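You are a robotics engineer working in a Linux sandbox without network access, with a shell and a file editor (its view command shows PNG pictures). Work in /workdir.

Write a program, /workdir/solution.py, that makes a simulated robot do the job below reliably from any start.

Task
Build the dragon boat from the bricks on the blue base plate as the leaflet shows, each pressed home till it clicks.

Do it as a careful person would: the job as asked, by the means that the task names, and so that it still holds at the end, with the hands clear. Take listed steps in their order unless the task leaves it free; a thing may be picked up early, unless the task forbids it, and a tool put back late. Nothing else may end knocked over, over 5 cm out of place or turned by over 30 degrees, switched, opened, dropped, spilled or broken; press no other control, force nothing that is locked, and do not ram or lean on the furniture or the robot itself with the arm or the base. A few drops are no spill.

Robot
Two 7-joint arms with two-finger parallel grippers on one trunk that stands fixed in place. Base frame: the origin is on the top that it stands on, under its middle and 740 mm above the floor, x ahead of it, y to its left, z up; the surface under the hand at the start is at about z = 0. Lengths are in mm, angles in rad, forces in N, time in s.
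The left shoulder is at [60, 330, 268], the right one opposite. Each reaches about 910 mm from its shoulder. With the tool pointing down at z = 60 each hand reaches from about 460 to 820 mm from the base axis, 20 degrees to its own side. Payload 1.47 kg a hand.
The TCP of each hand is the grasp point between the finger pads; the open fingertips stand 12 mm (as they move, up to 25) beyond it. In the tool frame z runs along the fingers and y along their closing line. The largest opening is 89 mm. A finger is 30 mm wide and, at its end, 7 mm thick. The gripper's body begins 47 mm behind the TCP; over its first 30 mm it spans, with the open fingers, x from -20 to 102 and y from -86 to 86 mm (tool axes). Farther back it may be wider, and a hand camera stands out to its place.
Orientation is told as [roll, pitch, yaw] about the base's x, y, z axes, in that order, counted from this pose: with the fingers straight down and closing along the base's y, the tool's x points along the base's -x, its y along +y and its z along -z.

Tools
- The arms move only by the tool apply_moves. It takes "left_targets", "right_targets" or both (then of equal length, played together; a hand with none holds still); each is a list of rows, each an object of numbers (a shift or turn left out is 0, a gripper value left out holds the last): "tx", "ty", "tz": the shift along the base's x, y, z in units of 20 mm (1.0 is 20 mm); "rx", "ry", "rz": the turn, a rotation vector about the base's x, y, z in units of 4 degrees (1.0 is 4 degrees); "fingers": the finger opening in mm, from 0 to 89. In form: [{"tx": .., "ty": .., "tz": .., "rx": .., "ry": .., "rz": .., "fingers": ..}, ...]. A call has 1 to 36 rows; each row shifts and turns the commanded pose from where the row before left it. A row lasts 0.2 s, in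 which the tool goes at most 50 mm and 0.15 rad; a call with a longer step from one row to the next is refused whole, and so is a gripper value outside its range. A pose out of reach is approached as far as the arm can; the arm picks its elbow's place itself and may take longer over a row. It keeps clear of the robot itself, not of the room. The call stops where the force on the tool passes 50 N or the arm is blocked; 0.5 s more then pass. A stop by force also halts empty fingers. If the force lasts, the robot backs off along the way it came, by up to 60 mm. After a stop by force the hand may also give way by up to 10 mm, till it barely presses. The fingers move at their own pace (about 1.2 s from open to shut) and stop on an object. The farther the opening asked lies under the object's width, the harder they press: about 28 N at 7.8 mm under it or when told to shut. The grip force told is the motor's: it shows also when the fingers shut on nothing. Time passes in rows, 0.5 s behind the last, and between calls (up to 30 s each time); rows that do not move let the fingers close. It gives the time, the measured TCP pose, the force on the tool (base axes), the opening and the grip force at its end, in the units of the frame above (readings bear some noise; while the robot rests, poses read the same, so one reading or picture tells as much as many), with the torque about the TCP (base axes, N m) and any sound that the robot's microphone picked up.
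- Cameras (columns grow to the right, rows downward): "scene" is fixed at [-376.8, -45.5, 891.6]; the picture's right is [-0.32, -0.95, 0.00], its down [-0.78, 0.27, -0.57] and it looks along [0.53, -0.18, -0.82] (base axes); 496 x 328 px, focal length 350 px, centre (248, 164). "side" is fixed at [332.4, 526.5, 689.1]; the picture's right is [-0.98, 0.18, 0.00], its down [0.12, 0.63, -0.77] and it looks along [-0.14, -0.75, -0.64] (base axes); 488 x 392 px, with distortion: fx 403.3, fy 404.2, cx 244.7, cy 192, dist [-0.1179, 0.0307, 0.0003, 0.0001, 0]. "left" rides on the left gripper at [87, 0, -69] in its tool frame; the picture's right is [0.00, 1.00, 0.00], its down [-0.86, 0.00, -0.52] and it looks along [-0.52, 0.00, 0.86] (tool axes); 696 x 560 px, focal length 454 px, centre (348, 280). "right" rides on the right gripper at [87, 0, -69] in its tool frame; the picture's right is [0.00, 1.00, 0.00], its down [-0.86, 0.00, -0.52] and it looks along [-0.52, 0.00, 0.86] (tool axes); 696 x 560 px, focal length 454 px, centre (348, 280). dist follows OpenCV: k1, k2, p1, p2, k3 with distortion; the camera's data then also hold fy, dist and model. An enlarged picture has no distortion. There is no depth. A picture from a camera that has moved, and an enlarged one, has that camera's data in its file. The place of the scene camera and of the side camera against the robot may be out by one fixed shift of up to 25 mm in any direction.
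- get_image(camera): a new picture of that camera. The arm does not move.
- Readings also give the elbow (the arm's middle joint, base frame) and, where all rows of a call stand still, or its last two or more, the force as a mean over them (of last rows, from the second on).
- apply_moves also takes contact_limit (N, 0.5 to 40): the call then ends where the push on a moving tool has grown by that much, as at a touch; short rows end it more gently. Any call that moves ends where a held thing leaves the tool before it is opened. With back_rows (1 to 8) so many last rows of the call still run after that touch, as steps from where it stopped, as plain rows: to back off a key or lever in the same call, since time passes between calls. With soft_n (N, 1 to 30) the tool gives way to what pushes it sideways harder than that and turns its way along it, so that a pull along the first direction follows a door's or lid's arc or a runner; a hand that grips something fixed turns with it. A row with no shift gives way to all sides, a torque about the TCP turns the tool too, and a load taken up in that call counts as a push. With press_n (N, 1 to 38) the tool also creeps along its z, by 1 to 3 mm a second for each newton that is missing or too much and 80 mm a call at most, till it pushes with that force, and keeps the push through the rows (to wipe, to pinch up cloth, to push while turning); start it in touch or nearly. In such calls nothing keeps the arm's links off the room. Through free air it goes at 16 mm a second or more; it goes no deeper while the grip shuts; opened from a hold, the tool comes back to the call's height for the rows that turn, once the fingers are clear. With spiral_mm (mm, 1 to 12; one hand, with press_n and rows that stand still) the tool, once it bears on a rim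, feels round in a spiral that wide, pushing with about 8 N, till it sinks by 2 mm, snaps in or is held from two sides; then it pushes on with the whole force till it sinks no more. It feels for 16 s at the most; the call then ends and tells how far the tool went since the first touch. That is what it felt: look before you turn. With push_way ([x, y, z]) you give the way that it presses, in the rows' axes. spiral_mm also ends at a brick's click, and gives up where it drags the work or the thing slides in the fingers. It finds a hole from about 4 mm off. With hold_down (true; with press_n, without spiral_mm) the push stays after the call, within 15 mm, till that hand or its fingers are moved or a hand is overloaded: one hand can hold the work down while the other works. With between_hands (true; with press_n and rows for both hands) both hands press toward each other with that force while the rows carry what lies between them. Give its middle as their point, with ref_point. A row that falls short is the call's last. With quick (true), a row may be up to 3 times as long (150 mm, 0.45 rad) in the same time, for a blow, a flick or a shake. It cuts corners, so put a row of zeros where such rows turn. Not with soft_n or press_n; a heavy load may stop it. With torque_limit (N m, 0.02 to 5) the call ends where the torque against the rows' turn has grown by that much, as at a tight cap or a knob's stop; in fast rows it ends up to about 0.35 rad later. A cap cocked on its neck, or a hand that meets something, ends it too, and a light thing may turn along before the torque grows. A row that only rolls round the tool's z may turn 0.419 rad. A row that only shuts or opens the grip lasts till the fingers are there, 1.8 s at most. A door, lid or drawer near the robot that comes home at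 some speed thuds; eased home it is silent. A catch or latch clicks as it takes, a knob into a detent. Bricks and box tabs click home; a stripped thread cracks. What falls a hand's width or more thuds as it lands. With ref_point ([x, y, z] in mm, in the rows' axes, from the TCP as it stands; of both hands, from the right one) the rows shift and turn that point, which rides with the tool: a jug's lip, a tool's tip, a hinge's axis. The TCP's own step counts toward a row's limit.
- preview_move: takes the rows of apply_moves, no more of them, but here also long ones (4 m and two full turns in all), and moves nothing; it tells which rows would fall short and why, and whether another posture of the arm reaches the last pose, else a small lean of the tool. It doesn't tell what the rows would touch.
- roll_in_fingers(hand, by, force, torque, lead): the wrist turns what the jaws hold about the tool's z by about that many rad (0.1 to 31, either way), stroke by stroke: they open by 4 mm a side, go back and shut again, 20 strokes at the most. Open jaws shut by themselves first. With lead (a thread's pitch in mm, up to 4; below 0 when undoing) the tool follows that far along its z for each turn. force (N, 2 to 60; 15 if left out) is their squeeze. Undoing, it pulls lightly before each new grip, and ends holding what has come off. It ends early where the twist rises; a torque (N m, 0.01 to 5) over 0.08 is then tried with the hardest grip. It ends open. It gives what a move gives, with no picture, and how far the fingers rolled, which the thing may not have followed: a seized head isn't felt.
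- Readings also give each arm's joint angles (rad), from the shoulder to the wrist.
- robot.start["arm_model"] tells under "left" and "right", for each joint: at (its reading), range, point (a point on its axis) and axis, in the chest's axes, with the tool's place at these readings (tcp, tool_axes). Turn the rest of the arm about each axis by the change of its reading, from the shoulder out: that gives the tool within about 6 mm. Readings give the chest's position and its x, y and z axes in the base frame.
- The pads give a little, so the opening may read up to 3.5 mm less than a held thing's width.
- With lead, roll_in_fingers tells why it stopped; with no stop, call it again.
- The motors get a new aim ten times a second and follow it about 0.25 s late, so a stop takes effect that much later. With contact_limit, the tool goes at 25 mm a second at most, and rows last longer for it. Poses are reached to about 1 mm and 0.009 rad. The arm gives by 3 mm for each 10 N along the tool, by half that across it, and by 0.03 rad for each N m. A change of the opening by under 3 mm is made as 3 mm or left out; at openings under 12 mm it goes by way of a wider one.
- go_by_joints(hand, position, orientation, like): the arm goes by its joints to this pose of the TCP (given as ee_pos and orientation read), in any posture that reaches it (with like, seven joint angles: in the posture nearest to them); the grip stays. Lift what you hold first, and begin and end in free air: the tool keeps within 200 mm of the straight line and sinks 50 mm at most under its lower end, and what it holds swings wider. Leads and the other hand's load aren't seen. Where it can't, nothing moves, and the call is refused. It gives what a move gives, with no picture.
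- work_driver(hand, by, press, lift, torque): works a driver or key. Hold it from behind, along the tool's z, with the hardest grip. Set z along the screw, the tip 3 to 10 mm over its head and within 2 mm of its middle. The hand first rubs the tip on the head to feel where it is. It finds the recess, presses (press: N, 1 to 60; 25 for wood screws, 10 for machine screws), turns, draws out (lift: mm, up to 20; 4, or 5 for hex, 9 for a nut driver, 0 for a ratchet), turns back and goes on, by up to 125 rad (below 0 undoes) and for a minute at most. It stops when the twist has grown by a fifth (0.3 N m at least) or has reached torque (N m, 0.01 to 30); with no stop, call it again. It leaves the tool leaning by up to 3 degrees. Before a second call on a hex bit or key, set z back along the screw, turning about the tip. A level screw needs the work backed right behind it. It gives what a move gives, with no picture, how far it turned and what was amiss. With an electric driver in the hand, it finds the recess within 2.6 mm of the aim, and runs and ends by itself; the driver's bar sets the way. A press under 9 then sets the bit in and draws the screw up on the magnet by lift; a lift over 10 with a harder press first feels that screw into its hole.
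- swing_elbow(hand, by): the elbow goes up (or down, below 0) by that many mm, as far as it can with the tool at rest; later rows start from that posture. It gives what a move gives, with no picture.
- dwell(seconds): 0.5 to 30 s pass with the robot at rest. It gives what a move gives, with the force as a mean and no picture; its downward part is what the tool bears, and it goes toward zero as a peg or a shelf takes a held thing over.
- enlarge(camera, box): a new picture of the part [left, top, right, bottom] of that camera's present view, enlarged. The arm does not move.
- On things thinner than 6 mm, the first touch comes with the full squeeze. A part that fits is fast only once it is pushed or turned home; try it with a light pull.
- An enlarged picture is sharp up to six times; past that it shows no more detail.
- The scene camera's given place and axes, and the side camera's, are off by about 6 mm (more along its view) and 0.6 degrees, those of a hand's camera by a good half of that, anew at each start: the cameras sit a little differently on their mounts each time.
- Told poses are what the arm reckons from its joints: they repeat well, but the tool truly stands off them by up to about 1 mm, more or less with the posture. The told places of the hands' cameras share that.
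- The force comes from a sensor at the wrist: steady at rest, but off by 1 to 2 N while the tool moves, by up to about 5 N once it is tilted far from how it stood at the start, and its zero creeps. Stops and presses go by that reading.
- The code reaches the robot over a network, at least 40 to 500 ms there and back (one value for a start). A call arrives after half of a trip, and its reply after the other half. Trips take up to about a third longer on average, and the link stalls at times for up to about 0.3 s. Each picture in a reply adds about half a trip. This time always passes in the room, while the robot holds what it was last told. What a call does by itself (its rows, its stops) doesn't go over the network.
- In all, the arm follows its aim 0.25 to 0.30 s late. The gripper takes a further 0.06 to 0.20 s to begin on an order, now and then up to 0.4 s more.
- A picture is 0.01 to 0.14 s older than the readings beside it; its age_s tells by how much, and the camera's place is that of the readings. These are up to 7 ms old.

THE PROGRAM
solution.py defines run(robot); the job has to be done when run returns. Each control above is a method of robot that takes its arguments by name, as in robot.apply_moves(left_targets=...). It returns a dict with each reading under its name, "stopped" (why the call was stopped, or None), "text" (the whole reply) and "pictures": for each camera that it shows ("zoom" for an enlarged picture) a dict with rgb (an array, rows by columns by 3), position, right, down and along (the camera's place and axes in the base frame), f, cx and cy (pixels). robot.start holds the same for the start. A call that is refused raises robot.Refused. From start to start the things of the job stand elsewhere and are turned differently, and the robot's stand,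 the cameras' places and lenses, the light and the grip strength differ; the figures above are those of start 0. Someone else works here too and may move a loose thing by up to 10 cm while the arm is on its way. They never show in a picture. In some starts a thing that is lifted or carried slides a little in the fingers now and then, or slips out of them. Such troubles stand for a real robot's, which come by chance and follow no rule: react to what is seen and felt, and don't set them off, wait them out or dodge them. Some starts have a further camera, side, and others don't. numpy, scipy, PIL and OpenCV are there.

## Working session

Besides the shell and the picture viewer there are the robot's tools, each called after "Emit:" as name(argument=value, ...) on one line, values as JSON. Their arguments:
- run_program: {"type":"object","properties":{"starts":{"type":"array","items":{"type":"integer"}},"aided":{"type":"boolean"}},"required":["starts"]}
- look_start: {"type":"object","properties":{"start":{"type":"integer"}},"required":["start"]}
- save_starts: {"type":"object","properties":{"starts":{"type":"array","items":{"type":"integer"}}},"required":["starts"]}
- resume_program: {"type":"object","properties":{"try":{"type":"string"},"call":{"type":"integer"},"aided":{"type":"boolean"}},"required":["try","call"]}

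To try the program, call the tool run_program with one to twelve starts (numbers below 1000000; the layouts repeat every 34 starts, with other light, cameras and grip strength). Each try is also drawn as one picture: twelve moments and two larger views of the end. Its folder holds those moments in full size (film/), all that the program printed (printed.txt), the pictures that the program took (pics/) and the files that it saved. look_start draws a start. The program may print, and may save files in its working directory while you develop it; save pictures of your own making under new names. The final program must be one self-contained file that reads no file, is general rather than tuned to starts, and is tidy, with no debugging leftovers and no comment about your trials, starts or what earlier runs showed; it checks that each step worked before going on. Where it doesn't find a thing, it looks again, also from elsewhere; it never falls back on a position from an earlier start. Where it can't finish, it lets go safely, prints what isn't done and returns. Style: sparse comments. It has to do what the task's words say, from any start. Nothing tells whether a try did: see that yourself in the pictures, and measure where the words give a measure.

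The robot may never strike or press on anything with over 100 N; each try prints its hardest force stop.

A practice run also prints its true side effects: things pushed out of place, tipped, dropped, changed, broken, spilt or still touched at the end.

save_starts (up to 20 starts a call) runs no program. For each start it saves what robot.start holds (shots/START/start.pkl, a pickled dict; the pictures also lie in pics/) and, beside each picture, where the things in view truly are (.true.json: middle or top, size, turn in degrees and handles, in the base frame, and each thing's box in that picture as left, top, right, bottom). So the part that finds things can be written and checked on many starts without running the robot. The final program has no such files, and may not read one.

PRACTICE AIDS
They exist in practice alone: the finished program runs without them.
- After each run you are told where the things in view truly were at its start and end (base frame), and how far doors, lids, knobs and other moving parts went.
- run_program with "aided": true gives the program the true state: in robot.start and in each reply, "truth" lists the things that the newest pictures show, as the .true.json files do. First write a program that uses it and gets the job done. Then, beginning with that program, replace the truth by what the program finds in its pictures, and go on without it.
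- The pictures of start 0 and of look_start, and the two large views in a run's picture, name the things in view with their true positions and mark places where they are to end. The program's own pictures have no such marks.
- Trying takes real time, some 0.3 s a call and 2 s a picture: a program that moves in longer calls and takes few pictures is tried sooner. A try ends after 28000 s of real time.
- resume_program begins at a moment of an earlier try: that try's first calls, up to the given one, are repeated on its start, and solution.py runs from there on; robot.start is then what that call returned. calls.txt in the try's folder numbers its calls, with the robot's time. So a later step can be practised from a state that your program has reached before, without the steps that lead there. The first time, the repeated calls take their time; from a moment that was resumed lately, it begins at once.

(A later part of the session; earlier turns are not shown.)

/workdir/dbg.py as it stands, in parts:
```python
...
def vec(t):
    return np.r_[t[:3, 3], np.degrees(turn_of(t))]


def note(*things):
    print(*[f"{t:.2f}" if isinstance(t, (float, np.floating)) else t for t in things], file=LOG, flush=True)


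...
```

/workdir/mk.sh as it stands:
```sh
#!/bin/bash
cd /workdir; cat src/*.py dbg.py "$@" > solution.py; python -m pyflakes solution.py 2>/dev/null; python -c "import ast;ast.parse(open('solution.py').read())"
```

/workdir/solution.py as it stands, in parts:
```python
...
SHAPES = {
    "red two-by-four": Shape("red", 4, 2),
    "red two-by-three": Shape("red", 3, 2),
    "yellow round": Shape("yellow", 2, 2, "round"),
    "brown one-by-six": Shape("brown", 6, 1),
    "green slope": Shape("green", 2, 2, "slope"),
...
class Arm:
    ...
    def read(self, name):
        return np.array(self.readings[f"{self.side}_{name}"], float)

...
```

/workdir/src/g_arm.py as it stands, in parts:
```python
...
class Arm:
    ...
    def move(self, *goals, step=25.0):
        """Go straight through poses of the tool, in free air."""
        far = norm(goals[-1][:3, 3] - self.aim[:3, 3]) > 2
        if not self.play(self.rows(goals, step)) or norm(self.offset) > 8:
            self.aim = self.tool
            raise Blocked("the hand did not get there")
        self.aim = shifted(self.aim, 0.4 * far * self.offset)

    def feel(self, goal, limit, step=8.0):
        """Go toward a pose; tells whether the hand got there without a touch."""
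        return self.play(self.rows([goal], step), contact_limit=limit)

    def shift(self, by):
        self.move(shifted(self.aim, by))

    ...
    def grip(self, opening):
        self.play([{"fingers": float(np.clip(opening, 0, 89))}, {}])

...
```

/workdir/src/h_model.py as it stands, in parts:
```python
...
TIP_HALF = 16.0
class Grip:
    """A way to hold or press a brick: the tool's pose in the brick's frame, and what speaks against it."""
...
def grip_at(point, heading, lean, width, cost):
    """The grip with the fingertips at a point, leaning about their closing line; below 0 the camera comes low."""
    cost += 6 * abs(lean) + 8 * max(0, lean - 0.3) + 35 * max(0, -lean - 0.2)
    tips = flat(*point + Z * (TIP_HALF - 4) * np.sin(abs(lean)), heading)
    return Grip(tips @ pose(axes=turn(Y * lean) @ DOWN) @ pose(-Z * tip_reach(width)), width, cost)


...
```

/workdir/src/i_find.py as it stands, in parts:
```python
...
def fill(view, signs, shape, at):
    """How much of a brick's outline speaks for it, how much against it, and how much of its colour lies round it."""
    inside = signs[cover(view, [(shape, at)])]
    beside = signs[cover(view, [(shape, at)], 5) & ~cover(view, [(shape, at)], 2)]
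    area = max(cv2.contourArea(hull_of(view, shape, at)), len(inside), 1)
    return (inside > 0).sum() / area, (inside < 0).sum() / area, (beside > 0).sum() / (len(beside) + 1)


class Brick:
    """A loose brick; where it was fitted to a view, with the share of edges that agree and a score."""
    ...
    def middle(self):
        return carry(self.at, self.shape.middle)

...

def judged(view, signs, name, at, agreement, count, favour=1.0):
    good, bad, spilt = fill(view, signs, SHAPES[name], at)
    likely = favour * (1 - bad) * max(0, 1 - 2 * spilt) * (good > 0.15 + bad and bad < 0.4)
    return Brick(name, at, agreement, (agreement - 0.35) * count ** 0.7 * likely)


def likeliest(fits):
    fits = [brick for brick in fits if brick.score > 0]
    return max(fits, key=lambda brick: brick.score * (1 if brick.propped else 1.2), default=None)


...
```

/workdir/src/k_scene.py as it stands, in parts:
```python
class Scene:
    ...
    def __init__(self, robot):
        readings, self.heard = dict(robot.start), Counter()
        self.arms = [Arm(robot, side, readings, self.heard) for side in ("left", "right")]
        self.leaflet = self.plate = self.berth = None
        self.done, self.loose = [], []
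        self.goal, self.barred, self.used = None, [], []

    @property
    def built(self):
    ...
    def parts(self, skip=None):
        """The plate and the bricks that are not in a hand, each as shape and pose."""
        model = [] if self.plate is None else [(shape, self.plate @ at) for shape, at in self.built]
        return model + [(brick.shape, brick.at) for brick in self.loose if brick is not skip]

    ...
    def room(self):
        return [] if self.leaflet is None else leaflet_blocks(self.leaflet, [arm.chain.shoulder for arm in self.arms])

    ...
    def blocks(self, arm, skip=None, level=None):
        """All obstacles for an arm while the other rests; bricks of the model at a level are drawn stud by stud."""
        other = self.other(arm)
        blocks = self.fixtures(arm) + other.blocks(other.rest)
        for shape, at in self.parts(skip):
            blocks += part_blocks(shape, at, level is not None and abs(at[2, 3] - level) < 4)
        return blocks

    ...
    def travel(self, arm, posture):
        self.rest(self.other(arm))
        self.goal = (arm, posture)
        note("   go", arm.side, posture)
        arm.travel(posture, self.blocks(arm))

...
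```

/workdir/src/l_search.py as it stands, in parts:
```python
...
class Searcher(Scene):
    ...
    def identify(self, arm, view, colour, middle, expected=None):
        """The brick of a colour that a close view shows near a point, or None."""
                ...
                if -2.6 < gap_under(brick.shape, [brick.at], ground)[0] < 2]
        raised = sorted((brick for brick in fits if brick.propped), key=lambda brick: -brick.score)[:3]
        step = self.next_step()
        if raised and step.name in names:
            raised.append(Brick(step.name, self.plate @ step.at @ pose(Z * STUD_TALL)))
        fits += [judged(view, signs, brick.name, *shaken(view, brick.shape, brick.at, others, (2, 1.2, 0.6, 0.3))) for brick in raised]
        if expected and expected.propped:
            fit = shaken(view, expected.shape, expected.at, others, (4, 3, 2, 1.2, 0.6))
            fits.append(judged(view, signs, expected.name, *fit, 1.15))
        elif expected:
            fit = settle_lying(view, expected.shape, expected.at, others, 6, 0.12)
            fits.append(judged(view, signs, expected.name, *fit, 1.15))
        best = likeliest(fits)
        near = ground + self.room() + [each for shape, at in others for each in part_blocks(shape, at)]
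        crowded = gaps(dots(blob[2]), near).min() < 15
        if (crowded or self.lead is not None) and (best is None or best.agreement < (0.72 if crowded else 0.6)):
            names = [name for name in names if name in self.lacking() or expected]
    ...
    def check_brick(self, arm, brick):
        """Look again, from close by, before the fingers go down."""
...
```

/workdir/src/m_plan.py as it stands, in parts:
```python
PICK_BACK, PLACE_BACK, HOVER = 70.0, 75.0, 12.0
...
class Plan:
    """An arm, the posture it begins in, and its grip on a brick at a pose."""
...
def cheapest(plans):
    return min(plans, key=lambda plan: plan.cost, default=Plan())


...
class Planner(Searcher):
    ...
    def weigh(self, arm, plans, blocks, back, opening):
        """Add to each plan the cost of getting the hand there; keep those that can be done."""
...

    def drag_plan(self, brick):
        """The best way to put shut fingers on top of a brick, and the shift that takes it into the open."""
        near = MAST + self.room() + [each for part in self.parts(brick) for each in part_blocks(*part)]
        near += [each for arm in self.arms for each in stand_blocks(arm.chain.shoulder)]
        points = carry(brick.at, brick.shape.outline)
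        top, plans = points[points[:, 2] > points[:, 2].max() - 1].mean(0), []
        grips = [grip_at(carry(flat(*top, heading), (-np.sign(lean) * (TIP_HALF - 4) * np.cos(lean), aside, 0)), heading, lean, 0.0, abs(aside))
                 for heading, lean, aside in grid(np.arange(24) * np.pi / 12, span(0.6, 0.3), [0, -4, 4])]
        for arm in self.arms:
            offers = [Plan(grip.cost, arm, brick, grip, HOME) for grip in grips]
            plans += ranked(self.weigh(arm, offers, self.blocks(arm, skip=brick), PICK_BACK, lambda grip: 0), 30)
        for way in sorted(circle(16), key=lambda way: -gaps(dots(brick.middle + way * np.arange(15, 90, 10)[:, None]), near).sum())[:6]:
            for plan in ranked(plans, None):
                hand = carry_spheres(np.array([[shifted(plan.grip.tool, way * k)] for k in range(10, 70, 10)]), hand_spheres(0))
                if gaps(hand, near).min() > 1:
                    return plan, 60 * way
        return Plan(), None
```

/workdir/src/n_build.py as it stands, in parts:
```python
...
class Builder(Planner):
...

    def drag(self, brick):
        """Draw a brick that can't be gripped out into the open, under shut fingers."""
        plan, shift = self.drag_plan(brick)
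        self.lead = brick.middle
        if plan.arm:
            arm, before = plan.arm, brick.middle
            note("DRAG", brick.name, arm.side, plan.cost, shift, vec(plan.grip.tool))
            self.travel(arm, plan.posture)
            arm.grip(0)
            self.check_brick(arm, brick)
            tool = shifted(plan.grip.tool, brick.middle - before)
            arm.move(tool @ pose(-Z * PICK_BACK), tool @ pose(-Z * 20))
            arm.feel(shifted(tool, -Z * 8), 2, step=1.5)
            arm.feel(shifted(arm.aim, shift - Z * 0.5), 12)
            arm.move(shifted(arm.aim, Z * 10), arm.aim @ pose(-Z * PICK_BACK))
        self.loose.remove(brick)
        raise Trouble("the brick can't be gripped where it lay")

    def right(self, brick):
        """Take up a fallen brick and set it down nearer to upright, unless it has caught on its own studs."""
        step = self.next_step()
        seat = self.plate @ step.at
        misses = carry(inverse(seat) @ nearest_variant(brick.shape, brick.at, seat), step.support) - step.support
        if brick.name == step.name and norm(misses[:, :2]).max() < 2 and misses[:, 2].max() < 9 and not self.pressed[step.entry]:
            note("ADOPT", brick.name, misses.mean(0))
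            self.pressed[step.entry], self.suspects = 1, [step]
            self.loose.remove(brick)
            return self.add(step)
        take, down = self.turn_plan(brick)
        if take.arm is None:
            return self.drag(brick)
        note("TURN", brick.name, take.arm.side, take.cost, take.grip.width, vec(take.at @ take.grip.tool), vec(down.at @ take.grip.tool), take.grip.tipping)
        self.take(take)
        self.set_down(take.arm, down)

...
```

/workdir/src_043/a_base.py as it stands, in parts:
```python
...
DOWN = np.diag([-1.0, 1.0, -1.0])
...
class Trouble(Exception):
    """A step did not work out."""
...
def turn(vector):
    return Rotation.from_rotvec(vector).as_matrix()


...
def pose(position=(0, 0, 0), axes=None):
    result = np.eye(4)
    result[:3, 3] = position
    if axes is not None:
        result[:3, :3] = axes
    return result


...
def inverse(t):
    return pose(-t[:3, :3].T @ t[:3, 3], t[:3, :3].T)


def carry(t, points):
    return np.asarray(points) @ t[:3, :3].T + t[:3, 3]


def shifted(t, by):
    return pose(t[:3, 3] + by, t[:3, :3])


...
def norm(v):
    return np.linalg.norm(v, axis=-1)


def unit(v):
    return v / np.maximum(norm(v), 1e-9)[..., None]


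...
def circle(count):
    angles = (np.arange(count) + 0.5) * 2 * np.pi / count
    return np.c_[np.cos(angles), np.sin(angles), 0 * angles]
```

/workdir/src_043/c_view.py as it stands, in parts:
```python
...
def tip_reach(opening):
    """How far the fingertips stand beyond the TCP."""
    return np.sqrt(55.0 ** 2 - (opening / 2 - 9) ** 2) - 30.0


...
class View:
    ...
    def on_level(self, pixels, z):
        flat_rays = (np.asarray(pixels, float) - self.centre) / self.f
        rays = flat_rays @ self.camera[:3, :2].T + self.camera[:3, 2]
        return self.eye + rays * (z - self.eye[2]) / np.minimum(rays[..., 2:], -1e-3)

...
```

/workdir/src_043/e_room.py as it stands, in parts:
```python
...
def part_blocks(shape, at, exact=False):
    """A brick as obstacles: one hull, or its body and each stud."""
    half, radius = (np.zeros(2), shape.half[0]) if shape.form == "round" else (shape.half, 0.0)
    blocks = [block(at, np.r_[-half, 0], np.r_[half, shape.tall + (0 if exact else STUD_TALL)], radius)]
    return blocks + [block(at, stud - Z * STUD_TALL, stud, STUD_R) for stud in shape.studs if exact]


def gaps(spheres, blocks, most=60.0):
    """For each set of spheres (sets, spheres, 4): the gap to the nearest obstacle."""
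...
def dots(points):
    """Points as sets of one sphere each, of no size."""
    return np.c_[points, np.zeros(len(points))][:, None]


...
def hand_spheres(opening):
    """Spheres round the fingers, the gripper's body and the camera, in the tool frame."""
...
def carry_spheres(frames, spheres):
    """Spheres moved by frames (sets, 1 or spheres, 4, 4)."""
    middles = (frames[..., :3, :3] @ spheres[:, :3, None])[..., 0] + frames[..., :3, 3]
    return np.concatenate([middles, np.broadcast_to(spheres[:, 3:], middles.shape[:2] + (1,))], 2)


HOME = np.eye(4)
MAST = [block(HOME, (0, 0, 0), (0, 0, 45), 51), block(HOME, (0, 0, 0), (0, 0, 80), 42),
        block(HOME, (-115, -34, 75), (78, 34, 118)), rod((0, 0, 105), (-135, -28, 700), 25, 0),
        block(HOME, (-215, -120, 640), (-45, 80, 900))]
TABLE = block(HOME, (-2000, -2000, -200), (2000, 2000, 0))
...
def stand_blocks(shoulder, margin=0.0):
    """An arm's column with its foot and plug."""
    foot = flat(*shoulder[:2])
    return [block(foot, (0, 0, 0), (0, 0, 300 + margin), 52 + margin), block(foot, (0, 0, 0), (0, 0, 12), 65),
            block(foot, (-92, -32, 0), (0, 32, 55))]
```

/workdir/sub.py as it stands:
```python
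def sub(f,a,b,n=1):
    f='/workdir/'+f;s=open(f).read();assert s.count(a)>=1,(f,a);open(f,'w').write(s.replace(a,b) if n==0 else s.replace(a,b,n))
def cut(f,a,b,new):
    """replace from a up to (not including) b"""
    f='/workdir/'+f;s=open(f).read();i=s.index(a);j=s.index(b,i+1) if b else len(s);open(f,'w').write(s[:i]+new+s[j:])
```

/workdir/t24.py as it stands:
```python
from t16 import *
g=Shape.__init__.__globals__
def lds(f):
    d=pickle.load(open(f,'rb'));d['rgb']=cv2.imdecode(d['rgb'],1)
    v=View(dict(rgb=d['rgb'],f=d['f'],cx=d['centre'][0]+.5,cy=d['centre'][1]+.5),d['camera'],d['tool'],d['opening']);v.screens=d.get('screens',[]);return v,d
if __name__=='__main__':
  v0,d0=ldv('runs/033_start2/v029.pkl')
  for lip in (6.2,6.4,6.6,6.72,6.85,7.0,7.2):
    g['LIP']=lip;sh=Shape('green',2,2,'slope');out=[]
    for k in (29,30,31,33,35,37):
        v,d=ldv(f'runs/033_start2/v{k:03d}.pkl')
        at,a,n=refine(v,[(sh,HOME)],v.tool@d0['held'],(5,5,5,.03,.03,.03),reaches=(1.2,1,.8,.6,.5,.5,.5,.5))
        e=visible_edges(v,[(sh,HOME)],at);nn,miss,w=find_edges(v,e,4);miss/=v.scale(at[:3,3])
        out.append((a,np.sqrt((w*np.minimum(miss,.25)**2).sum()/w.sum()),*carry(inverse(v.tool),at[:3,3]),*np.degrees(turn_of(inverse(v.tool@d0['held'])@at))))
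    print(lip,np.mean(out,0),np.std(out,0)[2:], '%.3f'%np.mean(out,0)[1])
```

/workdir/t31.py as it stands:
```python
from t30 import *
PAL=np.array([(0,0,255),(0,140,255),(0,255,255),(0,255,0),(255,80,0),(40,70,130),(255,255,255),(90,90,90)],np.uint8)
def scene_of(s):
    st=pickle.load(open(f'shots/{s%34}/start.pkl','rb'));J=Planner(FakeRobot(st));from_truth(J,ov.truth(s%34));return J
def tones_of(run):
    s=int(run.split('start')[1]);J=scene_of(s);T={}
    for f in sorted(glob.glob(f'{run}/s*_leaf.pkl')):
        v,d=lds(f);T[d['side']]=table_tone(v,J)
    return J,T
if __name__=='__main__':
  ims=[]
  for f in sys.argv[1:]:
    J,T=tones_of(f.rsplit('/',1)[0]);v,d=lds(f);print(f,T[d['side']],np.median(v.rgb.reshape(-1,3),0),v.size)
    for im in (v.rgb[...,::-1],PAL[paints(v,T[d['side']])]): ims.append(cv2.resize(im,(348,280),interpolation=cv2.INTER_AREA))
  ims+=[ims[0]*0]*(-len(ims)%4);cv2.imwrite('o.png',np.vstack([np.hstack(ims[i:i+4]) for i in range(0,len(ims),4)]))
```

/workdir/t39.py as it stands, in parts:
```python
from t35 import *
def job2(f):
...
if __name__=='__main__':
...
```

```bash
cd /workdir && grep -n -A14 "DRAG" runs/044_start184/log.txt | head -70 | cut -c1-220; ls runs/044_start184/*.pkl | tail -30 | tr '\n' ' '; cat t35.py | head -30
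```

```text
338:DRAG green slope right 0.82 [ 11.71 -58.85   0.  ] [244.77  38.42  61.15 127.28 127.28   0.  ]
339-   go right [ 1.11 -0.05 -0.    2.4   0.    0.79 -0.46]
340-model [-1.98 -2.16 -1.38  0.17  0.41  0.09] 0.83 0.16
341-  fits green slope t143 z20 13 a0.89; green slope t143 z19 11 a0.90; green slope t140 z18 9 a0.70;
342-brick [-3.36 -0.78  0.37  4.61 10.83 -0.89] 0.89
343-   ! right apply_moves t=791 [] stopped in row 16 (right hand): the force on the tool changed by as much as was asked; the commanded pose now  [243.1  37.7  59.6] 0.00
344-TROUBLE the brick can't be gripped where it lay
345-   go left [ 1.4  -0.3   0.    1.35  0.    1.94  0.  ]
346-   dump 30 out
347-   dump 31 zoomplate
348-plate [248.58  78.35   0.06  -0.04   0.03   0.73] [0.87, 0.56] (np.float64(0.3911150758251561), np.float64(0.04107047279214986), np.float64(0.0)) True
349-   dump 32 zoom
350-model [-0.15 -0.08  0.61  0.02  0.05  0.02] 0.71 0.82
351-  fits green slope t141 z18 15 a0.83; green slope t140 z19 8 a0.61; green slope t89 z26 1 a0.41;
352-found green slope [239.71  46.96  25.72 100.01 108.86 -35.36] 0.83
--
354:DRAG green slope right 0.79 [ 11.71 -58.85   0.  ] [240.79  34.59  59.9  127.28 127.28   0.  ]
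355-   go right [ 1.11 -0.06 -0.    2.42  0.    0.79 -0.46]
356-model [ 2.48 -0.   -0.16  0.23  0.25 -0.3 ] 0.83 0.00
357-  fits green slope t142 z18 12 a0.82; green slope t142 z18 10 a0.80; green slope t140 z19 8 a0.67;
358-brick [-0.53  2.41  0.76  1.39  0.82 -0.07] 0.82
359-   ! right apply_moves t=841 [] stopped in row 15 (right hand): the force on the tool changed by as much as was asked; the commanded pose now  [242.9  34.4  59.7] 0.00
360-TROUBLE the brick can't be gripped where it lay
361-   go right [ 0.35 -0.3   0.    1.35  0.    1.94  0.  ]
362-   dump 33 out
363-   dump 34 zoomplate
364-plate [253.45  80.21   0.41   0.21  -0.14   0.49] [0.91, 0.6] (np.float64(0.3736864878229695), np.float64(0.044674867103473855), np.float64(0.0)) True
365-   dump 35 zoom
366-model [ 0.21 -0.18  0.8   0.22 -0.23 -0.05] 0.75 -4.97
367-  fits green slope t142 z20 16 a0.87; green slope t140 z19 9 a0.64; green slope t3 z64 -0 a0.24;
368-found green slope [244.48  48.83  27.29 100.34 108.69 -34.39] 0.87
--
370:DRAG green slope right 0.77 [ 11.71 -58.85   0.  ] [245.44  36.38  61.39 127.28 127.28   0.  ]
371-   go right [ 1.1  -0.05 -0.    2.4   0.    0.79 -0.47]
372-model [-2.96 -1.88 -0.66  0.18  0.51  0.05] 0.76 0.00
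373-  fits green slope t141 z18 11 a0.79; green slope t141 z18 9 a0.78; green slope t140 z19 7 a0.60;
374-brick [-0.32 -2.72  2.62  1.52 -0.64 -0.56] 0.79
375-   ! right apply_moves t=884 [] stopped in row 16 (right hand): the force on the tool changed by as much as was asked; the commanded pose now  [243.5  35.1  59.7] 0.00
376-TROUBLE the brick can't be gripped where it lay
377-   go left [-0.35 -0.7  -0.    1.7  -0.    1.99 -0.  ]
378-   dump 36 out
379-   dump 37 zoomplate
380-plate [251.41  78.56  -0.08   0.07  -0.12   0.69] [0.93, 0.63] (np.float64(0.4129576815602224), np.float64(0.029210958430559156), np.float64(0.0)) True
381-   dump 38 zoom
382-model [-0.12 -0.22 -0.53  0.06 -0.04 -0.01] 0.74 -9.53
383-  fits green slope t143 z18 8 a0.80; green slope t140 z18 8 a0.79; green slope t180 z14 5 a0.58;
384-found green slope [241.85  47.93  25.44 100.54 109.9  -31.73] 0.80
--
386:DRAG green slope right 0.84 [ 11.71 -58.85   0.  ] [242.86  35.19  59.16 127.28 127.28   0.  ]
387-   go right [ 1.11 -0.06 -0.    2.41  0.    0.78 -0.46]
388-model [-0.06  0.16  1.24  0.29  0.2  -0.19] 0.86 0.00
389-  fits green slope t142 z18 11 a0.80; green slope t142 z18 9 a0.80; green slope t140 z19 6 a0.60;
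390-brick [-0.48  0.13  0.3   3.04 -1.32 -0.61] 0.80
391-   ! right apply_moves t=936 [] stopped in row 15 (right hand): the force on the tool changed by as much as was asked; the commanded pose now  [242.6  35.   59.8] 0.00
392-TROUBLE the brick can't be gripped where it lay
393-   go left [ 2.45 -0.7   0.    1.7   0.    1.99  0.  ]
394-   dump 39 out
395-   dump 40 zoomplate
396-plate [251.11  78.32  -0.06   0.06   0.     0.64] [0.9, 0.61] (np.float64(0.39049765909485), np.float64(0.031172053193901643), np.float64(0.0)) True
397-   dump 41 zoom
398-model [ 0.04 -0.01 -0.14  0.03  0.01  0.01] 0.72 -520.00
399-  fits green slope t142 z19 14 a0.96; green slope t140 z18 6 a0.60; green slope t143 z54 5 a0.50;
400-found green slope [241.39  48.58  26.36 100.25 109.35 -35.32] 0.96
--
402:DRAG green slope right 0.82 [ 11.71 -58.85   0.  ] [242.53  36.14  60.45 127.28 127.28   0.  ]
403-   go right [ 1.11 -0.06 -0.    2.41  0.    0.79 -0.46]
404-model [-0.07 -0.06  0.75  0.27  0.24 -0.23] 0.86 0.02
405-  fits green slope t141 z18 11 a0.80; green slope t141 z18 10 a0.81; green slope t140 z19 7 a0.61;
406-brick [-0.12  0.48  1.13  1.12 -0.4  -0.08] 0.80
407-   ! right apply_moves t=1001 [] stopped in row 16 (right hand): the force on the tool changed by as much as was asked; the commanded pose now  [243.9  35.7  59.8] 0.00
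runs/044_start184/v004.pkl runs/044_start184/v005.pkl runs/044_start184/v006.pkl runs/044_start184/v007.pkl runs/044_start184/v008.pkl runs/044_start184/v009.pkl runs/044_start184/v010.pkl runs/044_start184/v011.pkl runs/044_start184/v012.pkl runs/044_start184/v013.pkl runs/044_start184/v014.pkl runs/044_start184/v015.pkl runs/044_start184/v016.pkl runs/044_start184/v017.pkl runs/044_start184/v018.pkl runs/044_start184/v019.pkl runs/044_start184/v020.pkl runs/044_start184/v021.pkl runs/044_start184/v022.pkl runs/044_start184/v023.pkl runs/044_start184/v024.pkl runs/044_start184/v025.pkl runs/044_start184/v026.pkl runs/044_start184/v027.pkl runs/044_start184/v028.pkl runs/044_start184/v029.pkl runs/044_start184/v030.pkl runs/044_start184/v031.pkl runs/044_start184/v032.pkl runs/044_start184/v033.pkl from t31 import *
G=lying_fits.__globals__
def job(f):
    v,d=lds(f);s=int(f.split('start')[1].split('/')[0]);J=scene_of(s);S=d['state'];J.leaflet,J.plate=S['leaflet'],S['plate'];J.done=[]
    for e in S['done']: J.done.append(Step([x for x in LEAFLET if x==e][0],J.done))
    J.loose=[Brick(n,at) for n,at in S['loose']];J.plate_known=True;a=J.arms[0];a.table=d['table'];return v,d,J,a
CASES=[(2,23,'green'),(2,26,'brown'),(2,32,'yellow'),(2,35,'red'),(2,38,'white'),(2,41,'brown'),(2,42,'brown'),(2,43,'brown'),(2,46,'brown'),(9,26,'yellow'),(9,32,'orange'),(9,36,'white'),(9,39,'white'),(9,42,'brown'),(9,45,'brown'),(9,48,'green')]
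if __name__=='__main__':
  ims=[]
  for k in [int(x) for x in sys.argv[1:]] or range(len(CASES)):
    s,n,col=CASES[k];f=glob.glob(f'runs/041_start{s}/s{n:03d}*')[0];v,d,J,a=job(f);c=v.on_level(v.size/2,12)
    t=min([t for t in d['truth'] if col in t['name']],key=lambda t:norm(v.project(np.array(t['centre'],float))-v.size/2))
    L=[];G['note']=lambda *a:L.append(' '.join(map(str,a[1:]))) if 'fits' in a[0] else None
    t0=time.time();r=J.identify(a,v,col,c)
    print(k,s,n,'true',t['centre'],t['tilt'],'|',None if r is None else (carry(r.at,Z*11.7).round(),round(np.degrees(tilt_of(r.at)))),'%.0fs'%(time.time()-t0),L and L[0].replace('two-by-','').replace('one-by-','').replace(col+' ',''))
    im=np.ascontiguousarray(v.rgb[...,::-1])
    for sh,at in J.parts(): cv2.polylines(im,[hull_of(v,sh,at).astype(np.int32)],True,(255,255,0),1)
    if r:
        for p in v.project(visible_edges(v,[(r.shape,r.at)],HOME,J.parts())[:,0]): cv2.circle(im,tuple(p.round().astype(int).tolist()),2,(255,0,255),-1)
    ims.append(cv2.resize(im,(348,280),interpolation=cv2.INTER_AREA))
  ims+=[ims[0]*0]*(-len(ims)%4);cv2.imwrite('o.png',np.vstack([np.hstack(ims[i:i+4]) for i in range(0,len(ims),4)]))
```

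```bash
cd /workdir && cat t28.py && python t28.py 3 runs/044_start184/s029*.pkl runs/044_start184/s035*.pkl runs/044_start184/s045*.pkl
```

```text
from t24 import *
import glob
fs=sys.argv[2:];W=int(sys.argv[1]);ims=[]
for f in fs:
    v,d=lds(f);im=np.ascontiguousarray(v.rgb[...,::-1]);k=1392/W/im.shape[1];im=cv2.resize(im,(1392//W,int(1392/W*560/696)),interpolation=cv2.INTER_AREA);cv2.putText(im,f.split('/')[1][:12]+f.split('/')[2][:4],(2,12),0,.4,(0,0,255));ims.append(im)
while len(ims)%W: ims.append(ims[0]*0)
cv2.imwrite('o.png',np.vstack([np.hstack(ims[i:i+W]) for i in range(0,len(ims),W)]))
```

View /workdir/o.png

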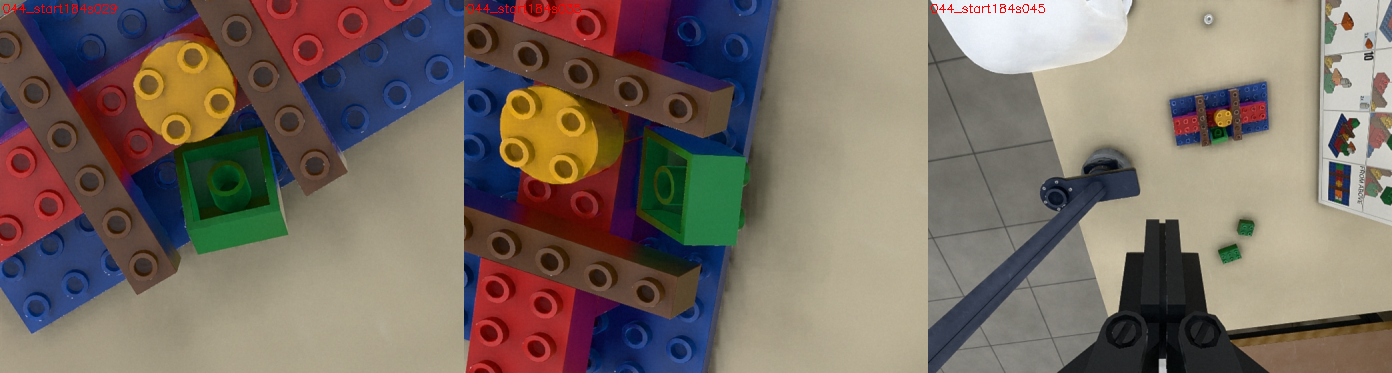

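```bash
cd /workdir && cp -r src src_044 && cat > /tmp/e.py <<'EOF'
from sub import *
cut('src/m_plan.py','    def drag_plan(self, brick):',None,'''    def rake_plan(self, brick):
        """The best way to put shut fingers down behind a brick, or else on it, and the shift that takes it into the open."""
        near = MAST + self.room() + [TABLE] + [each for part in self.parts(brick) for each in part_blocks(*part)]
        near += [each for arm in self.arms for each in stand_blocks(arm.chain.shoulder)]
        ways = circle(16)
        crowding = np.array([-gaps(dots(brick.middle + way * np.arange(15, 90, 10)[:, None]), near[:-1] and [each for each in near if each is not TABLE]).mean() for way in ways])
''')
EOF
cat sub.py; grep -n "def scene_of" -A14 t*.py | head -30
```

```text
def sub(f,a,b,n=1):
    f='/workdir/'+f;s=open(f).read();assert s.count(a)>=1,(f,a);open(f,'w').write(s.replace(a,b) if n==0 else s.replace(a,b,n))
def cut(f,a,b,new):
    """replace from a up to (not including) b"""
    f='/workdir/'+f;s=open(f).read();i=s.index(a);j=s.index(b,i+1) if b else len(s);open(f,'w').write(s[:i]+new+s[j:])
t31.py:3:def scene_of(s):
t31.py-4-    st=pickle.load(open(f'shots/{s%34}/start.pkl','rb'));J=Planner(FakeRobot(st));from_truth(J,ov.truth(s%34));return J
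t31.py-5-def tones_of(run):
t31.py-6-    s=int(run.split('start')[1]);J=scene_of(s);T={}
t31.py-7-    for f in sorted(glob.glob(f'{run}/s*_leaf.pkl')):
t31.py-8-        v,d=lds(f);T[d['side']]=table_tone(v,J)
t31.py-9-    return J,T
t31.py-10-if __name__=='__main__':
t31.py-11-  ims=[]
t31.py-12-  for f in sys.argv[1:]:
t31.py-13-    J,T=tones_of(f.rsplit('/',1)[0]);v,d=lds(f);print(f,T[d['side']],np.median(v.rgb.reshape(-1,3),0),v.size)
t31.py-14-    for im in (v.rgb[...,::-1],PAL[paints(v,T[d['side']])]): ims.append(cv2.resize(im,(348,280),interpolation=cv2.INTER_AREA))
t31.py-15-  ims+=[ims[0]*0]*(-len(ims)%4);cv2.imwrite('o.png',np.vstack([np.hstack(ims[i:i+4]) for i in range(0,len(ims),4)]))
```

```bash
cd /workdir && cat > /tmp/e.py <<'EOF'
from sub import *
cut('src/m_plan.py','    def drag_plan(self, brick):',None,'''    def rake_plan(self, brick):
        """The best way to put shut fingers down behind a brick or on it, and the shift that takes it into the open."""
        near = MAST + self.room() + [each for part in self.parts(brick) for each in part_blocks(*part)]
        near += [each for arm in self.arms for each in stand_blocks(arm.chain.shoulder)]
        inward = unit(carry(self.leaflet, -380 * Y) - brick.middle)
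        found = dict(rakes(brick, near, inward, self.random))
        plans = [plan for arm in self.arms for plan in self.weigh(
            arm, [Plan(grip.cost, arm, brick, grip, HOME) for grip in found], self.blocks(arm, skip=brick), PICK_BACK, lambda grip: 0)]
        return cheapest(plans), found.get(cheapest(plans).grip)
''')
open('src/j_turn.py','a').write('''

def rakes(brick, blocks, inward, random, count=60000):
    """Ways to draw a brick into the open with shut fingers, hooked behind it or resting on it: grip and shift."""
    def cut(points):
        """How deep the fingertips stand in the brick."""
        local = carry(inverse(brick.at), points[..., :3])
        return (points[..., 3] - (local @ brick.shape.planes[:, :3].T + brick.shape.planes[:, 3]).max(-1)).max(-1)

    ways, outline = circle(16), carry(brick.at, brick.shape.outline)
    room = np.array([gaps(dots(brick.middle + way * np.arange(15, 90, 10)[:, None]), blocks, 35).mean() for way in ways])
    bias = (room.max() - room) / 2 - ways @ inward + random.uniform(0, 3, len(ways))
    picks = random.choice(np.argsort(bias)[:7], count)
    leans = random.normal(0, [0.2, 0.35], (count, 2))
    tools = np.tile(HOME, (count, 1, 1))
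    tools[:, :3, :3] = Rotation.from_euler("xyz", np.c_[leans, random.uniform(0, 2 * np.pi, count)]).as_matrix() @ DOWN
    tools[:, :3, 3] = random.uniform(outline.min(0) - [20, 20, 0], outline.max(0) + [20, 20, 8], (count, 3))
    tools = tools @ pose(-Z * tip_reach(0))
    hand = hand_spheres(0)
    tips = carry_spheres(tools[:, None], hand[hand[:, 3] < 5])
    free = gaps(tips, blocks + [TABLE], 5) > 2
    tools, tips, picks, leans = tools[free], tips[free], picks[free], leans[free]
    shifts = np.c_[ways[picks], np.zeros(len(picks))][:, None]
    own = np.min([gaps(tips - np.c_[tools[:, :3, 2], 0 * picks][:, None] * back, part_blocks(brick.shape, brick.at), 5)
                  for back in (0, 10, 20, 30)], 0)
    hooks = np.max([cut(tips + shifts * length) for length in range(0, 32, 4)], 0)
    top = outline[outline[:, 2] > outline[:, 2].max() - 1].mean(0)
    lowest = (tips[..., :3] * (tips[..., 2] < tips[..., 2].min(1, keepdims=True) + 1)[..., None]).sum(1)
    lowest /= (tips[..., 2] < tips[..., 2].min(1, keepdims=True) + 1).sum(1, keepdims=True)
    costs = np.where(own > 2.5, 20 * np.exp(-hooks.clip(0) / 5), random.uniform(4, 12) + norm(lowest - top - Z))
    costs += bias[picks] + 4 * norm(leans)
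    for k in np.argsort(costs)[:1500]:
        pass
''')
EOF
echo
```

```text
(no output)
```

```bash
cd /workdir && cat > /tmp/e.py <<'EOF'
from sub import *
cut('src/m_plan.py','    def drag_plan(self, brick):',None,'''    def rake_plan(self, brick):
        """The best way to put shut fingers down behind a brick or on it, and the shift that takes it into the open."""
        near = MAST + self.room() + [each for part in self.parts(brick) for each in part_blocks(*part)]
        near += [each for arm in self.arms for each in stand_blocks(arm.chain.shoulder)]
        shifts, plans = rakes(brick, near, unit(carry(self.leaflet, -380 * Y) - brick.middle), self.random), []
        for arm in self.arms:
            offers = [Plan(grip.cost, arm, brick, grip, HOME) for grip in shifts]
            plans += self.weigh(arm, offers, self.blocks(arm, skip=brick), PICK_BACK, lambda grip: 0)
        return cheapest(plans), shifts.get(cheapest(plans).grip)
''')
open('src/j_turn.py','a').write('''

def rakes(brick, blocks, inward, random):
    """Ways to draw a brick into the open with shut fingers, hooked behind it or resting on it; for each grip the shift."""
    outline, hand, ways = carry(brick.at, brick.shape.outline), hand_spheres(0), circle(16)
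    top = outline[outline[:, 2] > outline[:, 2].max() - 1].mean(0)
    room = np.array([gaps(dots(brick.middle + way * np.arange(15, 90, 10)[:, None]), blocks, 35).mean() for way in ways])
    bias = (room.max() - room) / 2 - ways @ inward + random.uniform(0, 3, len(ways))
    found, on_top = {}, random.uniform(4, 14)
    for k in random.choice(np.argsort(bias)[:7], 400):
        heading, lean = random.uniform(0, 2 * np.pi), random.choice([0, 0, 0.3, -0.3, 0.6])
        corner = turn(Z * heading) @ X * np.sign(lean) * (TIP_HALF - 4) * np.cos(lean)
        grip = grip_at(-corner, heading, lean, 0.0, bias[k])
        places = np.r_[[top], random.uniform(outline.min(0) - [20, 20, 0], outline.max(0) + [20, 20, 0], (300, 3))]
        path = np.concatenate([np.c_[carry(grip.tool, hand[:, :3]) + ways[k] * length, hand[:, 3]] for length in range(0, 70, 8)])
        spheres = path + np.c_[places, np.zeros(len(places))][:, None]
        tips = spheres[:, np.flatnonzero(path[:, 3] < 5)[:80]]
        local = carry(inverse(brick.at), tips[..., :3])
        hooks = (tips[..., 3] - (local @ brick.shape.planes[:, :3].T + brick.shape.planes[:, 3]).max(2)).max(1)
        clear = gaps(spheres[:, :len(hand)], part_blocks(brick.shape, brick.at), 5) > 2.5
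        costs = np.r_[on_top, np.where(clear & (hooks > 2), 20 * np.exp(-hooks / 5), np.inf)[1:]]
        live = np.flatnonzero(np.isfinite(costs))
        least = gaps(spheres[live], blocks + [TABLE], 10)
        costs[live] += np.where(least > 1.5, 3 * np.exp(-least.clip(0) / 3), np.inf)
        if np.isfinite(costs.min()):
            found[Grip(shifted(grip.tool, places[costs.argmin()]), 0.0, grip.cost + costs.min())] = 64 * ways[k]
    return found
''')
cut('src/n_build.py','    def drag(self, brick):','    def right(self, brick):','''    def rake(self, brick):
        """Draw a brick that can't be gripped out into the open with shut fingers."""
        plan, shift = self.rake_plan(brick)
        self.lead = brick.middle
        if plan.arm:
            arm, before = plan.arm, brick.middle
            note("RAKE", brick.name, arm.side, plan.cost, shift, vec(plan.grip.tool))
            self.travel(arm, plan.posture)
            arm.grip(0)
            self.check_brick(arm, brick)
            tool = shifted(plan.grip.tool, (brick.middle - before) * [1, 1, 0])
            arm.move(tool @ pose(-Z * PICK_BACK), tool @ pose(-Z * 36))
            if arm.feel(tool, 2, step=2) and (tool @ pose(Z * tip_reach(0)))[2, 3] > brick.middle[2] + 8:
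                arm.feel(shifted(tool, -Z * 4), 2, step=1.5)
            arm.feel(shifted(arm.aim, shift), 10)
            arm.move(shifted(arm.aim, Z * 10 - 2 * unit(shift)), arm.aim @ pose(-Z * PICK_BACK))
        self.loose.remove(brick)
        raise Trouble("the brick can't be gripped where it lay")

''')
sub('src/n_build.py','self.drag(','self.rake(',0)
sub('src/k_scene.py','''        self.goal, self.barred, self.used = None, [], []
''','''        self.goal, self.barred, self.used = None, [], []
        self.random = np.random.default_rng(0)
''')
EOF
python /tmp/e.py && ./mk.sh && cat > t41.py <<'EOF'
from t39 import *
for f,col in (('runs/044_start184/s029_zoom.pkl','green'),('runs/044_start184/s035_zoom.pkl','green'),('runs/043_start137/s044_zoom.pkl','orange'),('runs/043_start155/s044_zoom.pkl','white')):
    v,d,J,a=job2(f);b=J.identify(a,v,col,v.on_level(v.size/2,12));J.loose.append(b)
    P=inverse(J.plate);o=carry(P@b.at,b.shape.outline)
    print(f,'mid',carry(P,b.middle),'box',o.min(0),o.max(0))
    for k in range(4):
        t0=time.time();p,sh=J.rake_plan(b)
        tip=p.grip.tool@pose(Z*tip_reach(0))
        print('  ',p.arm and p.arm.side,round(p.cost,1),'way',(P[:3,:3]@sh).round(),'tip',carry(P,tip[:3,3]).round(1),'x',(P@tip)[:3,0].round(2),'%.0fs'%(time.time()-t0))
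EOF
python t41.py
```

```text
runs/044_start184/s029_zoom.pkl mid [ -7.53 -38.21  17.32] box [-28.04 -60.06   7.2 ] [ 12.98 -16.35  35.7 ]
   right 13.5 way [-13. -63.   0.] tip [ -8.5 -41.9  35.5] x [0.1  0.99 0.  ] 5s
   right 12.0 way [-13. -63.   0.] tip [ -8.5 -41.9  35.5] x [-0.03  1.    0.  ] 5s
   right 12.9 way [-13. -63.   0.] tip [ -8.5 -41.9  35.5] x [0.07 1.   0.  ] 6s
   right 12.5 way [-13. -63.   0.] tip [ -8.5 -41.9  35.5] x [0.06 1.   0.  ] 6s
runs/044_start184/s035_zoom.pkl mid [ -8.92 -37.06  18.95] box [-26.13 -56.62  10.34] [  8.29 -17.49  36.43]
   right 13.4 way [-13. -63.   0.] tip [ -8.5 -43.6  36.3] x [0.1  0.99 0.  ] 5s
   right 11.9 way [-13. -63.   0.] tip [ -8.5 -43.6  36.3] x [-0.03  1.    0.  ] 5s
   right 12.9 way [-13. -63.   0.] tip [ -8.5 -43.6  36.3] x [0.07 1.   0.  ] 5s
   right 12.5 way [-13. -63.   0.] tip [ -8.5 -43.6  36.3] x [0.06 1.   0.  ] 5s
runs/043_start137/s044_zoom.pkl mid [-30.46 154.16   8.39] box [-51.9  134.54   0.04] [ -9.01 173.79  26.  ]
   right 6.8 way [ 63. -12.   0.] tip [-63.1 145.5   6.9] x [-0.27 -0.96  0.  ] 5s
   right 4.5 way [-53. -36.   0.] tip [  9.  151.   11.5] x [-0.9   0.43  0.  ] 5s
   left 5.8 way [-53. -36.   0.] tip [  6.8 151.4  12.2] x [ 0.9  -0.43  0.  ] 5s
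   right 3.9 way [-53. -36.   0.] tip [  6.9 151.4  10.7] x [-0.89  0.46  0.  ] 5s
runs/043_start155/s044_zoom.pkl mid [37.05 60.03  6.98] box [24.79 48.4  -0.89] [51.14 71.65 14.86]
   right 11.9 way [-62.  14.   0.] tip [59.3 71.3  8.6] x [-0.59  0.8   0.  ] 8s
   right 16.5 way [-62.  14.   0.] tip [66.1 73.2  7.7] x [-0.9  -0.43  0.  ] 8s
   right 13.9 way [-62.  14.   0.] tip [57.8 70.2  9.7] x [-0.55  0.83  0.  ] 8s
   right 15.6 way [-62.  14.   0.] tip [63.4 61.7  9.4] x [ 0.38 -0.88  0.3 ] 8s
```

```bash
cd /workdir && cat > /tmp/e.py <<'EOF'
from sub import *
sub('src/j_turn.py','random.uniform(4, 14)','random.uniform(6, 26)')
sub('src/j_turn.py','brick.at), 5) > 2.5','brick.at), 5) > 1')
sub('src/j_turn.py','20 * np.exp(-hooks / 5), np.inf)[1:]]','16 * np.exp(-hooks / 5), np.inf)[1:]]')
sub('src/j_turn.py','''        least = gaps(spheres[live], blocks + [TABLE], 10)
        costs[live] += np.where''','''        least = gaps(spheres[live], blocks + [TABLE], 10)
        costs[live] += np.where''')
sub('src/j_turn.py','''    return found
''','''    return found
''')
EOF
python /tmp/e.py && ./mk.sh && python t41.py
```

```text
runs/044_start184/s029_zoom.pkl mid [ -7.53 -38.21  17.32] box [-28.04 -60.06   7.2 ] [ 12.98 -16.35  35.7 ]
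   left 13.8 way [-13. -63.   0.] tip [ -6.3 -39.6  35.8] x [-0.61 -0.74  0.3 ] 6s
   left 18.3 way [ 12. -63.   0.] tip [-15.7 -30.   34.4] x [ 0.95 -0.1  -0.3 ] 6s
   left 17.9 way [ 12. -63.   0.] tip [-15.1 -35.6  36.7] x [-0.93 -0.21  0.3 ] 6s
   left 15.5 way [-13. -63.   0.] tip [-13.9 -37.3  35.9] x [-0.65 -0.7   0.3 ] 6s
runs/044_start184/s035_zoom.pkl mid [ -8.92 -37.06  18.95] box [-26.13 -56.62  10.34] [  8.29 -17.49  36.43]
   right 12.8 way [-13. -63.   0.] tip [ -3.1 -31.5  36.6] x [ 0.96 -0.01  0.3 ] 6s
   left 13.5 way [-13. -63.   0.] tip [-16.6 -42.2  36.8] x [-0.37 -0.88  0.3 ] 6s
   right 16.5 way [-13. -63.   0.] tip [ -8.1 -31.1  34.2] x [-0.99 -0.15  0.  ] 6s
   left 17.5 way [-13. -63.   0.] tip [-15.4 -36.6  36.9] x [-0.65 -0.7   0.3 ] 6s
runs/043_start137/s044_zoom.pkl mid [-30.46 154.16   8.39] box [-51.9  134.54   0.04] [ -9.01 173.79  26.  ]
   right 6.5 way [ 53. -35.   0.] tip [-50.7 148.8  11.6] x [ 0.02 -1.    0.  ] 6s
   left 3.3 way [-53. -36.   0.] tip [  0.  151.   13.9] x [ 0.68 -0.73  0.  ] 6s
   left 5.2 way [-53. -36.   0.] tip [  6.8 151.4  12.2] x [ 0.9  -0.43  0.  ] 5s
   left 3.3 way [-53. -36.   0.] tip [  1.7 152.5  11.9] x [ 0.74 -0.68  0.  ] 5s
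runs/043_start155/s044_zoom.pkl mid [37.05 60.03  6.98] box [24.79 48.4  -0.89] [51.14 71.65 14.86]
   right 10.5 way [-62.  14.   0.] tip [59.3 71.3  8.6] x [-0.59  0.8   0.  ] 9s
   right 14.5 way [-62.  14.   0.] tip [66.1 73.2  7.7] x [-0.9  -0.43  0.  ] 9s
   right 12.4 way [-62.  14.   0.] tip [57.8 70.2  9.7] x [-0.55  0.83  0.  ] 9s
   right 13.6 way [-62.  14.   0.] tip [44.7 78.7  5. ] x [-0.68  0.74  0.  ] 9s
```

```bash
cd /workdir && cat > /tmp/e.py <<'EOF'
from sub import *
sub('src/j_turn.py','np.r_[[top], random','np.r_[[top - 3 * Z], random')
sub('src/j_turn.py','for length in range(0, 70, 8)])','for length in range(0, 49, 8)])')
sub('src/j_turn.py','= 64 * ways[k]','= 48 * ways[k]')
sub('src/n_build.py','''            if arm.feel(tool, 2, step=2) and (tool @ pose(Z * tip_reach(0)))[2, 3] > brick.middle[2] + 8:
                arm.feel(shifted(tool, -Z * 4), 2, step=1.5)
''','''            arm.feel(tool, 2, step=1.5)
''')
EOF
python /tmp/e.py && ./mk.sh && python t41.py; grep -n -B3 -A6 "not as it was" runs/044_start179/log.txt | cut -c1-200 | head -70
```

```text
runs/044_start184/s029_zoom.pkl mid [ -7.53 -38.21  17.32] box [-28.04 -60.06   7.2 ] [ 12.98 -16.35  35.7 ]
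   left 13.8 way [-10. -47.   0.] tip [ -6.3 -39.6  35.8] x [-0.61 -0.74  0.3 ] 5s
   right 17.7 way [-47.  10.   0.] tip [ 30.9 -75.1  17.8] x [-0.16  0.99  0.  ] 5s
   left 17.9 way [  9. -47.   0.] tip [-15.1 -35.6  36.7] x [-0.93 -0.21  0.3 ] 5s
   left 15.5 way [-10. -47.   0.] tip [-13.9 -37.3  35.9] x [-0.65 -0.7   0.3 ] 5s
runs/044_start184/s035_zoom.pkl mid [ -8.92 -37.06  18.95] box [-26.13 -56.62  10.34] [  8.29 -17.49  36.43]
   right 12.8 way [-10. -47.   0.] tip [ -3.1 -31.5  36.6] x [ 0.96 -0.01  0.3 ] 5s
   left 13.5 way [-10. -47.   0.] tip [-16.6 -42.2  36.8] x [-0.37 -0.88  0.3 ] 5s
   right 16.5 way [-10. -47.   0.] tip [ -8.1 -31.1  34.2] x [-0.99 -0.15  0.  ] 5s
   left 17.5 way [-10. -47.   0.] tip [-15.4 -36.6  36.9] x [-0.65 -0.7   0.3 ] 5s
runs/043_start137/s044_zoom.pkl mid [-30.46 154.16   8.39] box [-51.9  134.54   0.04] [ -9.01 173.79  26.  ]
   right 6.5 way [ 40. -26.   0.] tip [-50.7 148.8  11.6] x [ 0.02 -1.    0.  ] 5s
   left 3.3 way [-40. -27.   0.] tip [  0.  151.   13.9] x [ 0.68 -0.73  0.  ] 5s
   left 5.2 way [-40. -27.   0.] tip [  6.8 151.4  12.2] x [ 0.9  -0.43  0.  ] 4s
   left 3.3 way [-40. -27.   0.] tip [  1.7 152.5  11.9] x [ 0.74 -0.68  0.  ] 5s
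runs/043_start155/s044_zoom.pkl mid [37.05 60.03  6.98] box [24.79 48.4  -0.89] [51.14 71.65 14.86]
   right 10.5 way [-47.  10.   0.] tip [59.3 71.3  8.6] x [-0.59  0.8   0.  ] 8s
   right 14.5 way [-47.  10.   0.] tip [66.1 73.2  7.7] x [-0.9  -0.43  0.  ] 8s
   right 12.4 way [-47.  10.   0.] tip [57.8 70.2  9.7] x [-0.55  0.83  0.  ] 7s
   right 13.6 way [-47.  10.   0.] tip [44.7 78.7  5. ] x [-0.68  0.74  0.  ] 7s
454-   go left [-1.03 -0.27  0.    2.69  0.    0.73 -0.89]
455-  fits white round t0 z10 0 a0.94; white round t0 z10 0 a0.95;
456-   dump 21 moved
457:TROUBLE the brick is not as it was seen before
458-   go left [-0.7  -0.3  -0.    1.35 -0.    1.94 -0.  ]
459-   dump 22 out
460-   dump 23 zoomplate
461-plate [312.74 118.2   -0.78   0.23   0.15 -86.25] [0.86, 0.47] (np.float64(0.41546890176690787), np.float64(0.036462255399491425), np.float64(0.0)) True
462-   dump 24 zoom
463-  fits white round t0 z10 10 a0.84; white round t180 z14 2 a0.48;
--
466-   go left [-1.02 -0.28  0.    2.69  0.    0.73 -0.64]
467-  fits white round t0 z10 0 a0.97; white round t0 z10 0 a0.95;
468-   dump 25 moved
469:TROUBLE the brick is not as it was seen before
470-   go left [-1.75 -0.7  -0.    1.7  -0.    1.99 -0.  ]
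471-   dump 26 out
472-   dump 27 zoom
473-  fits white round t0 z10 12 a0.81; white round t180 z14 4 a0.50;
474-found white round [244.2  616.07   0.     0.     0.    -6.88] 0.81
475-STEP white round left 4.79 [   7.78    7.78   44.03   68.88 -166.3    -0.  ]
```

```bash
cd /workdir && cat > /tmp/e.py <<'EOF'
from sub import *
cut('src/i_find.py','def judged(','def likeliest','''def judged(view, signs, name, at, agreement, count, expected=False):
    good, bad, spilt = fill(view, signs, SHAPES[name], at)
    likely = (1 - bad) * max(0, 1 - 2 * spilt) * (good > 0.15 + bad and bad < 0.4)
    if expected:
        likely = 1.15 * max(likely, 0.4 * (agreement > 0.88))
    return Brick(name, at, agreement, (agreement - 0.35) * count ** 0.7 * likely)


''')
sub('src/l_search.py','*fit, 1.15))','*fit, expected=True))',0)
EOF
python /tmp/e.py && ./mk.sh && cp solution.py sol_045.py && python -c "import ast;ast.parse(open('solution.py').read())" && cat lg2.sh
```

```text
#!/bin/bash
# only the unusual lines
grep -e TROUBLE   -e BLOCKED -e GONE -e pop -e thud -e SEAT -e RELAY -e TURN -e 'STARTED at [1-9]' -e failed -e 'descent stopped' -e sticks -e END -e moved -e INJECT -e GAUGE -e OVER -e ADOPT -e LOOSE -e DRAG -e standing "$@" | tr -s ' ' | cut -c1-${W:-150}
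```

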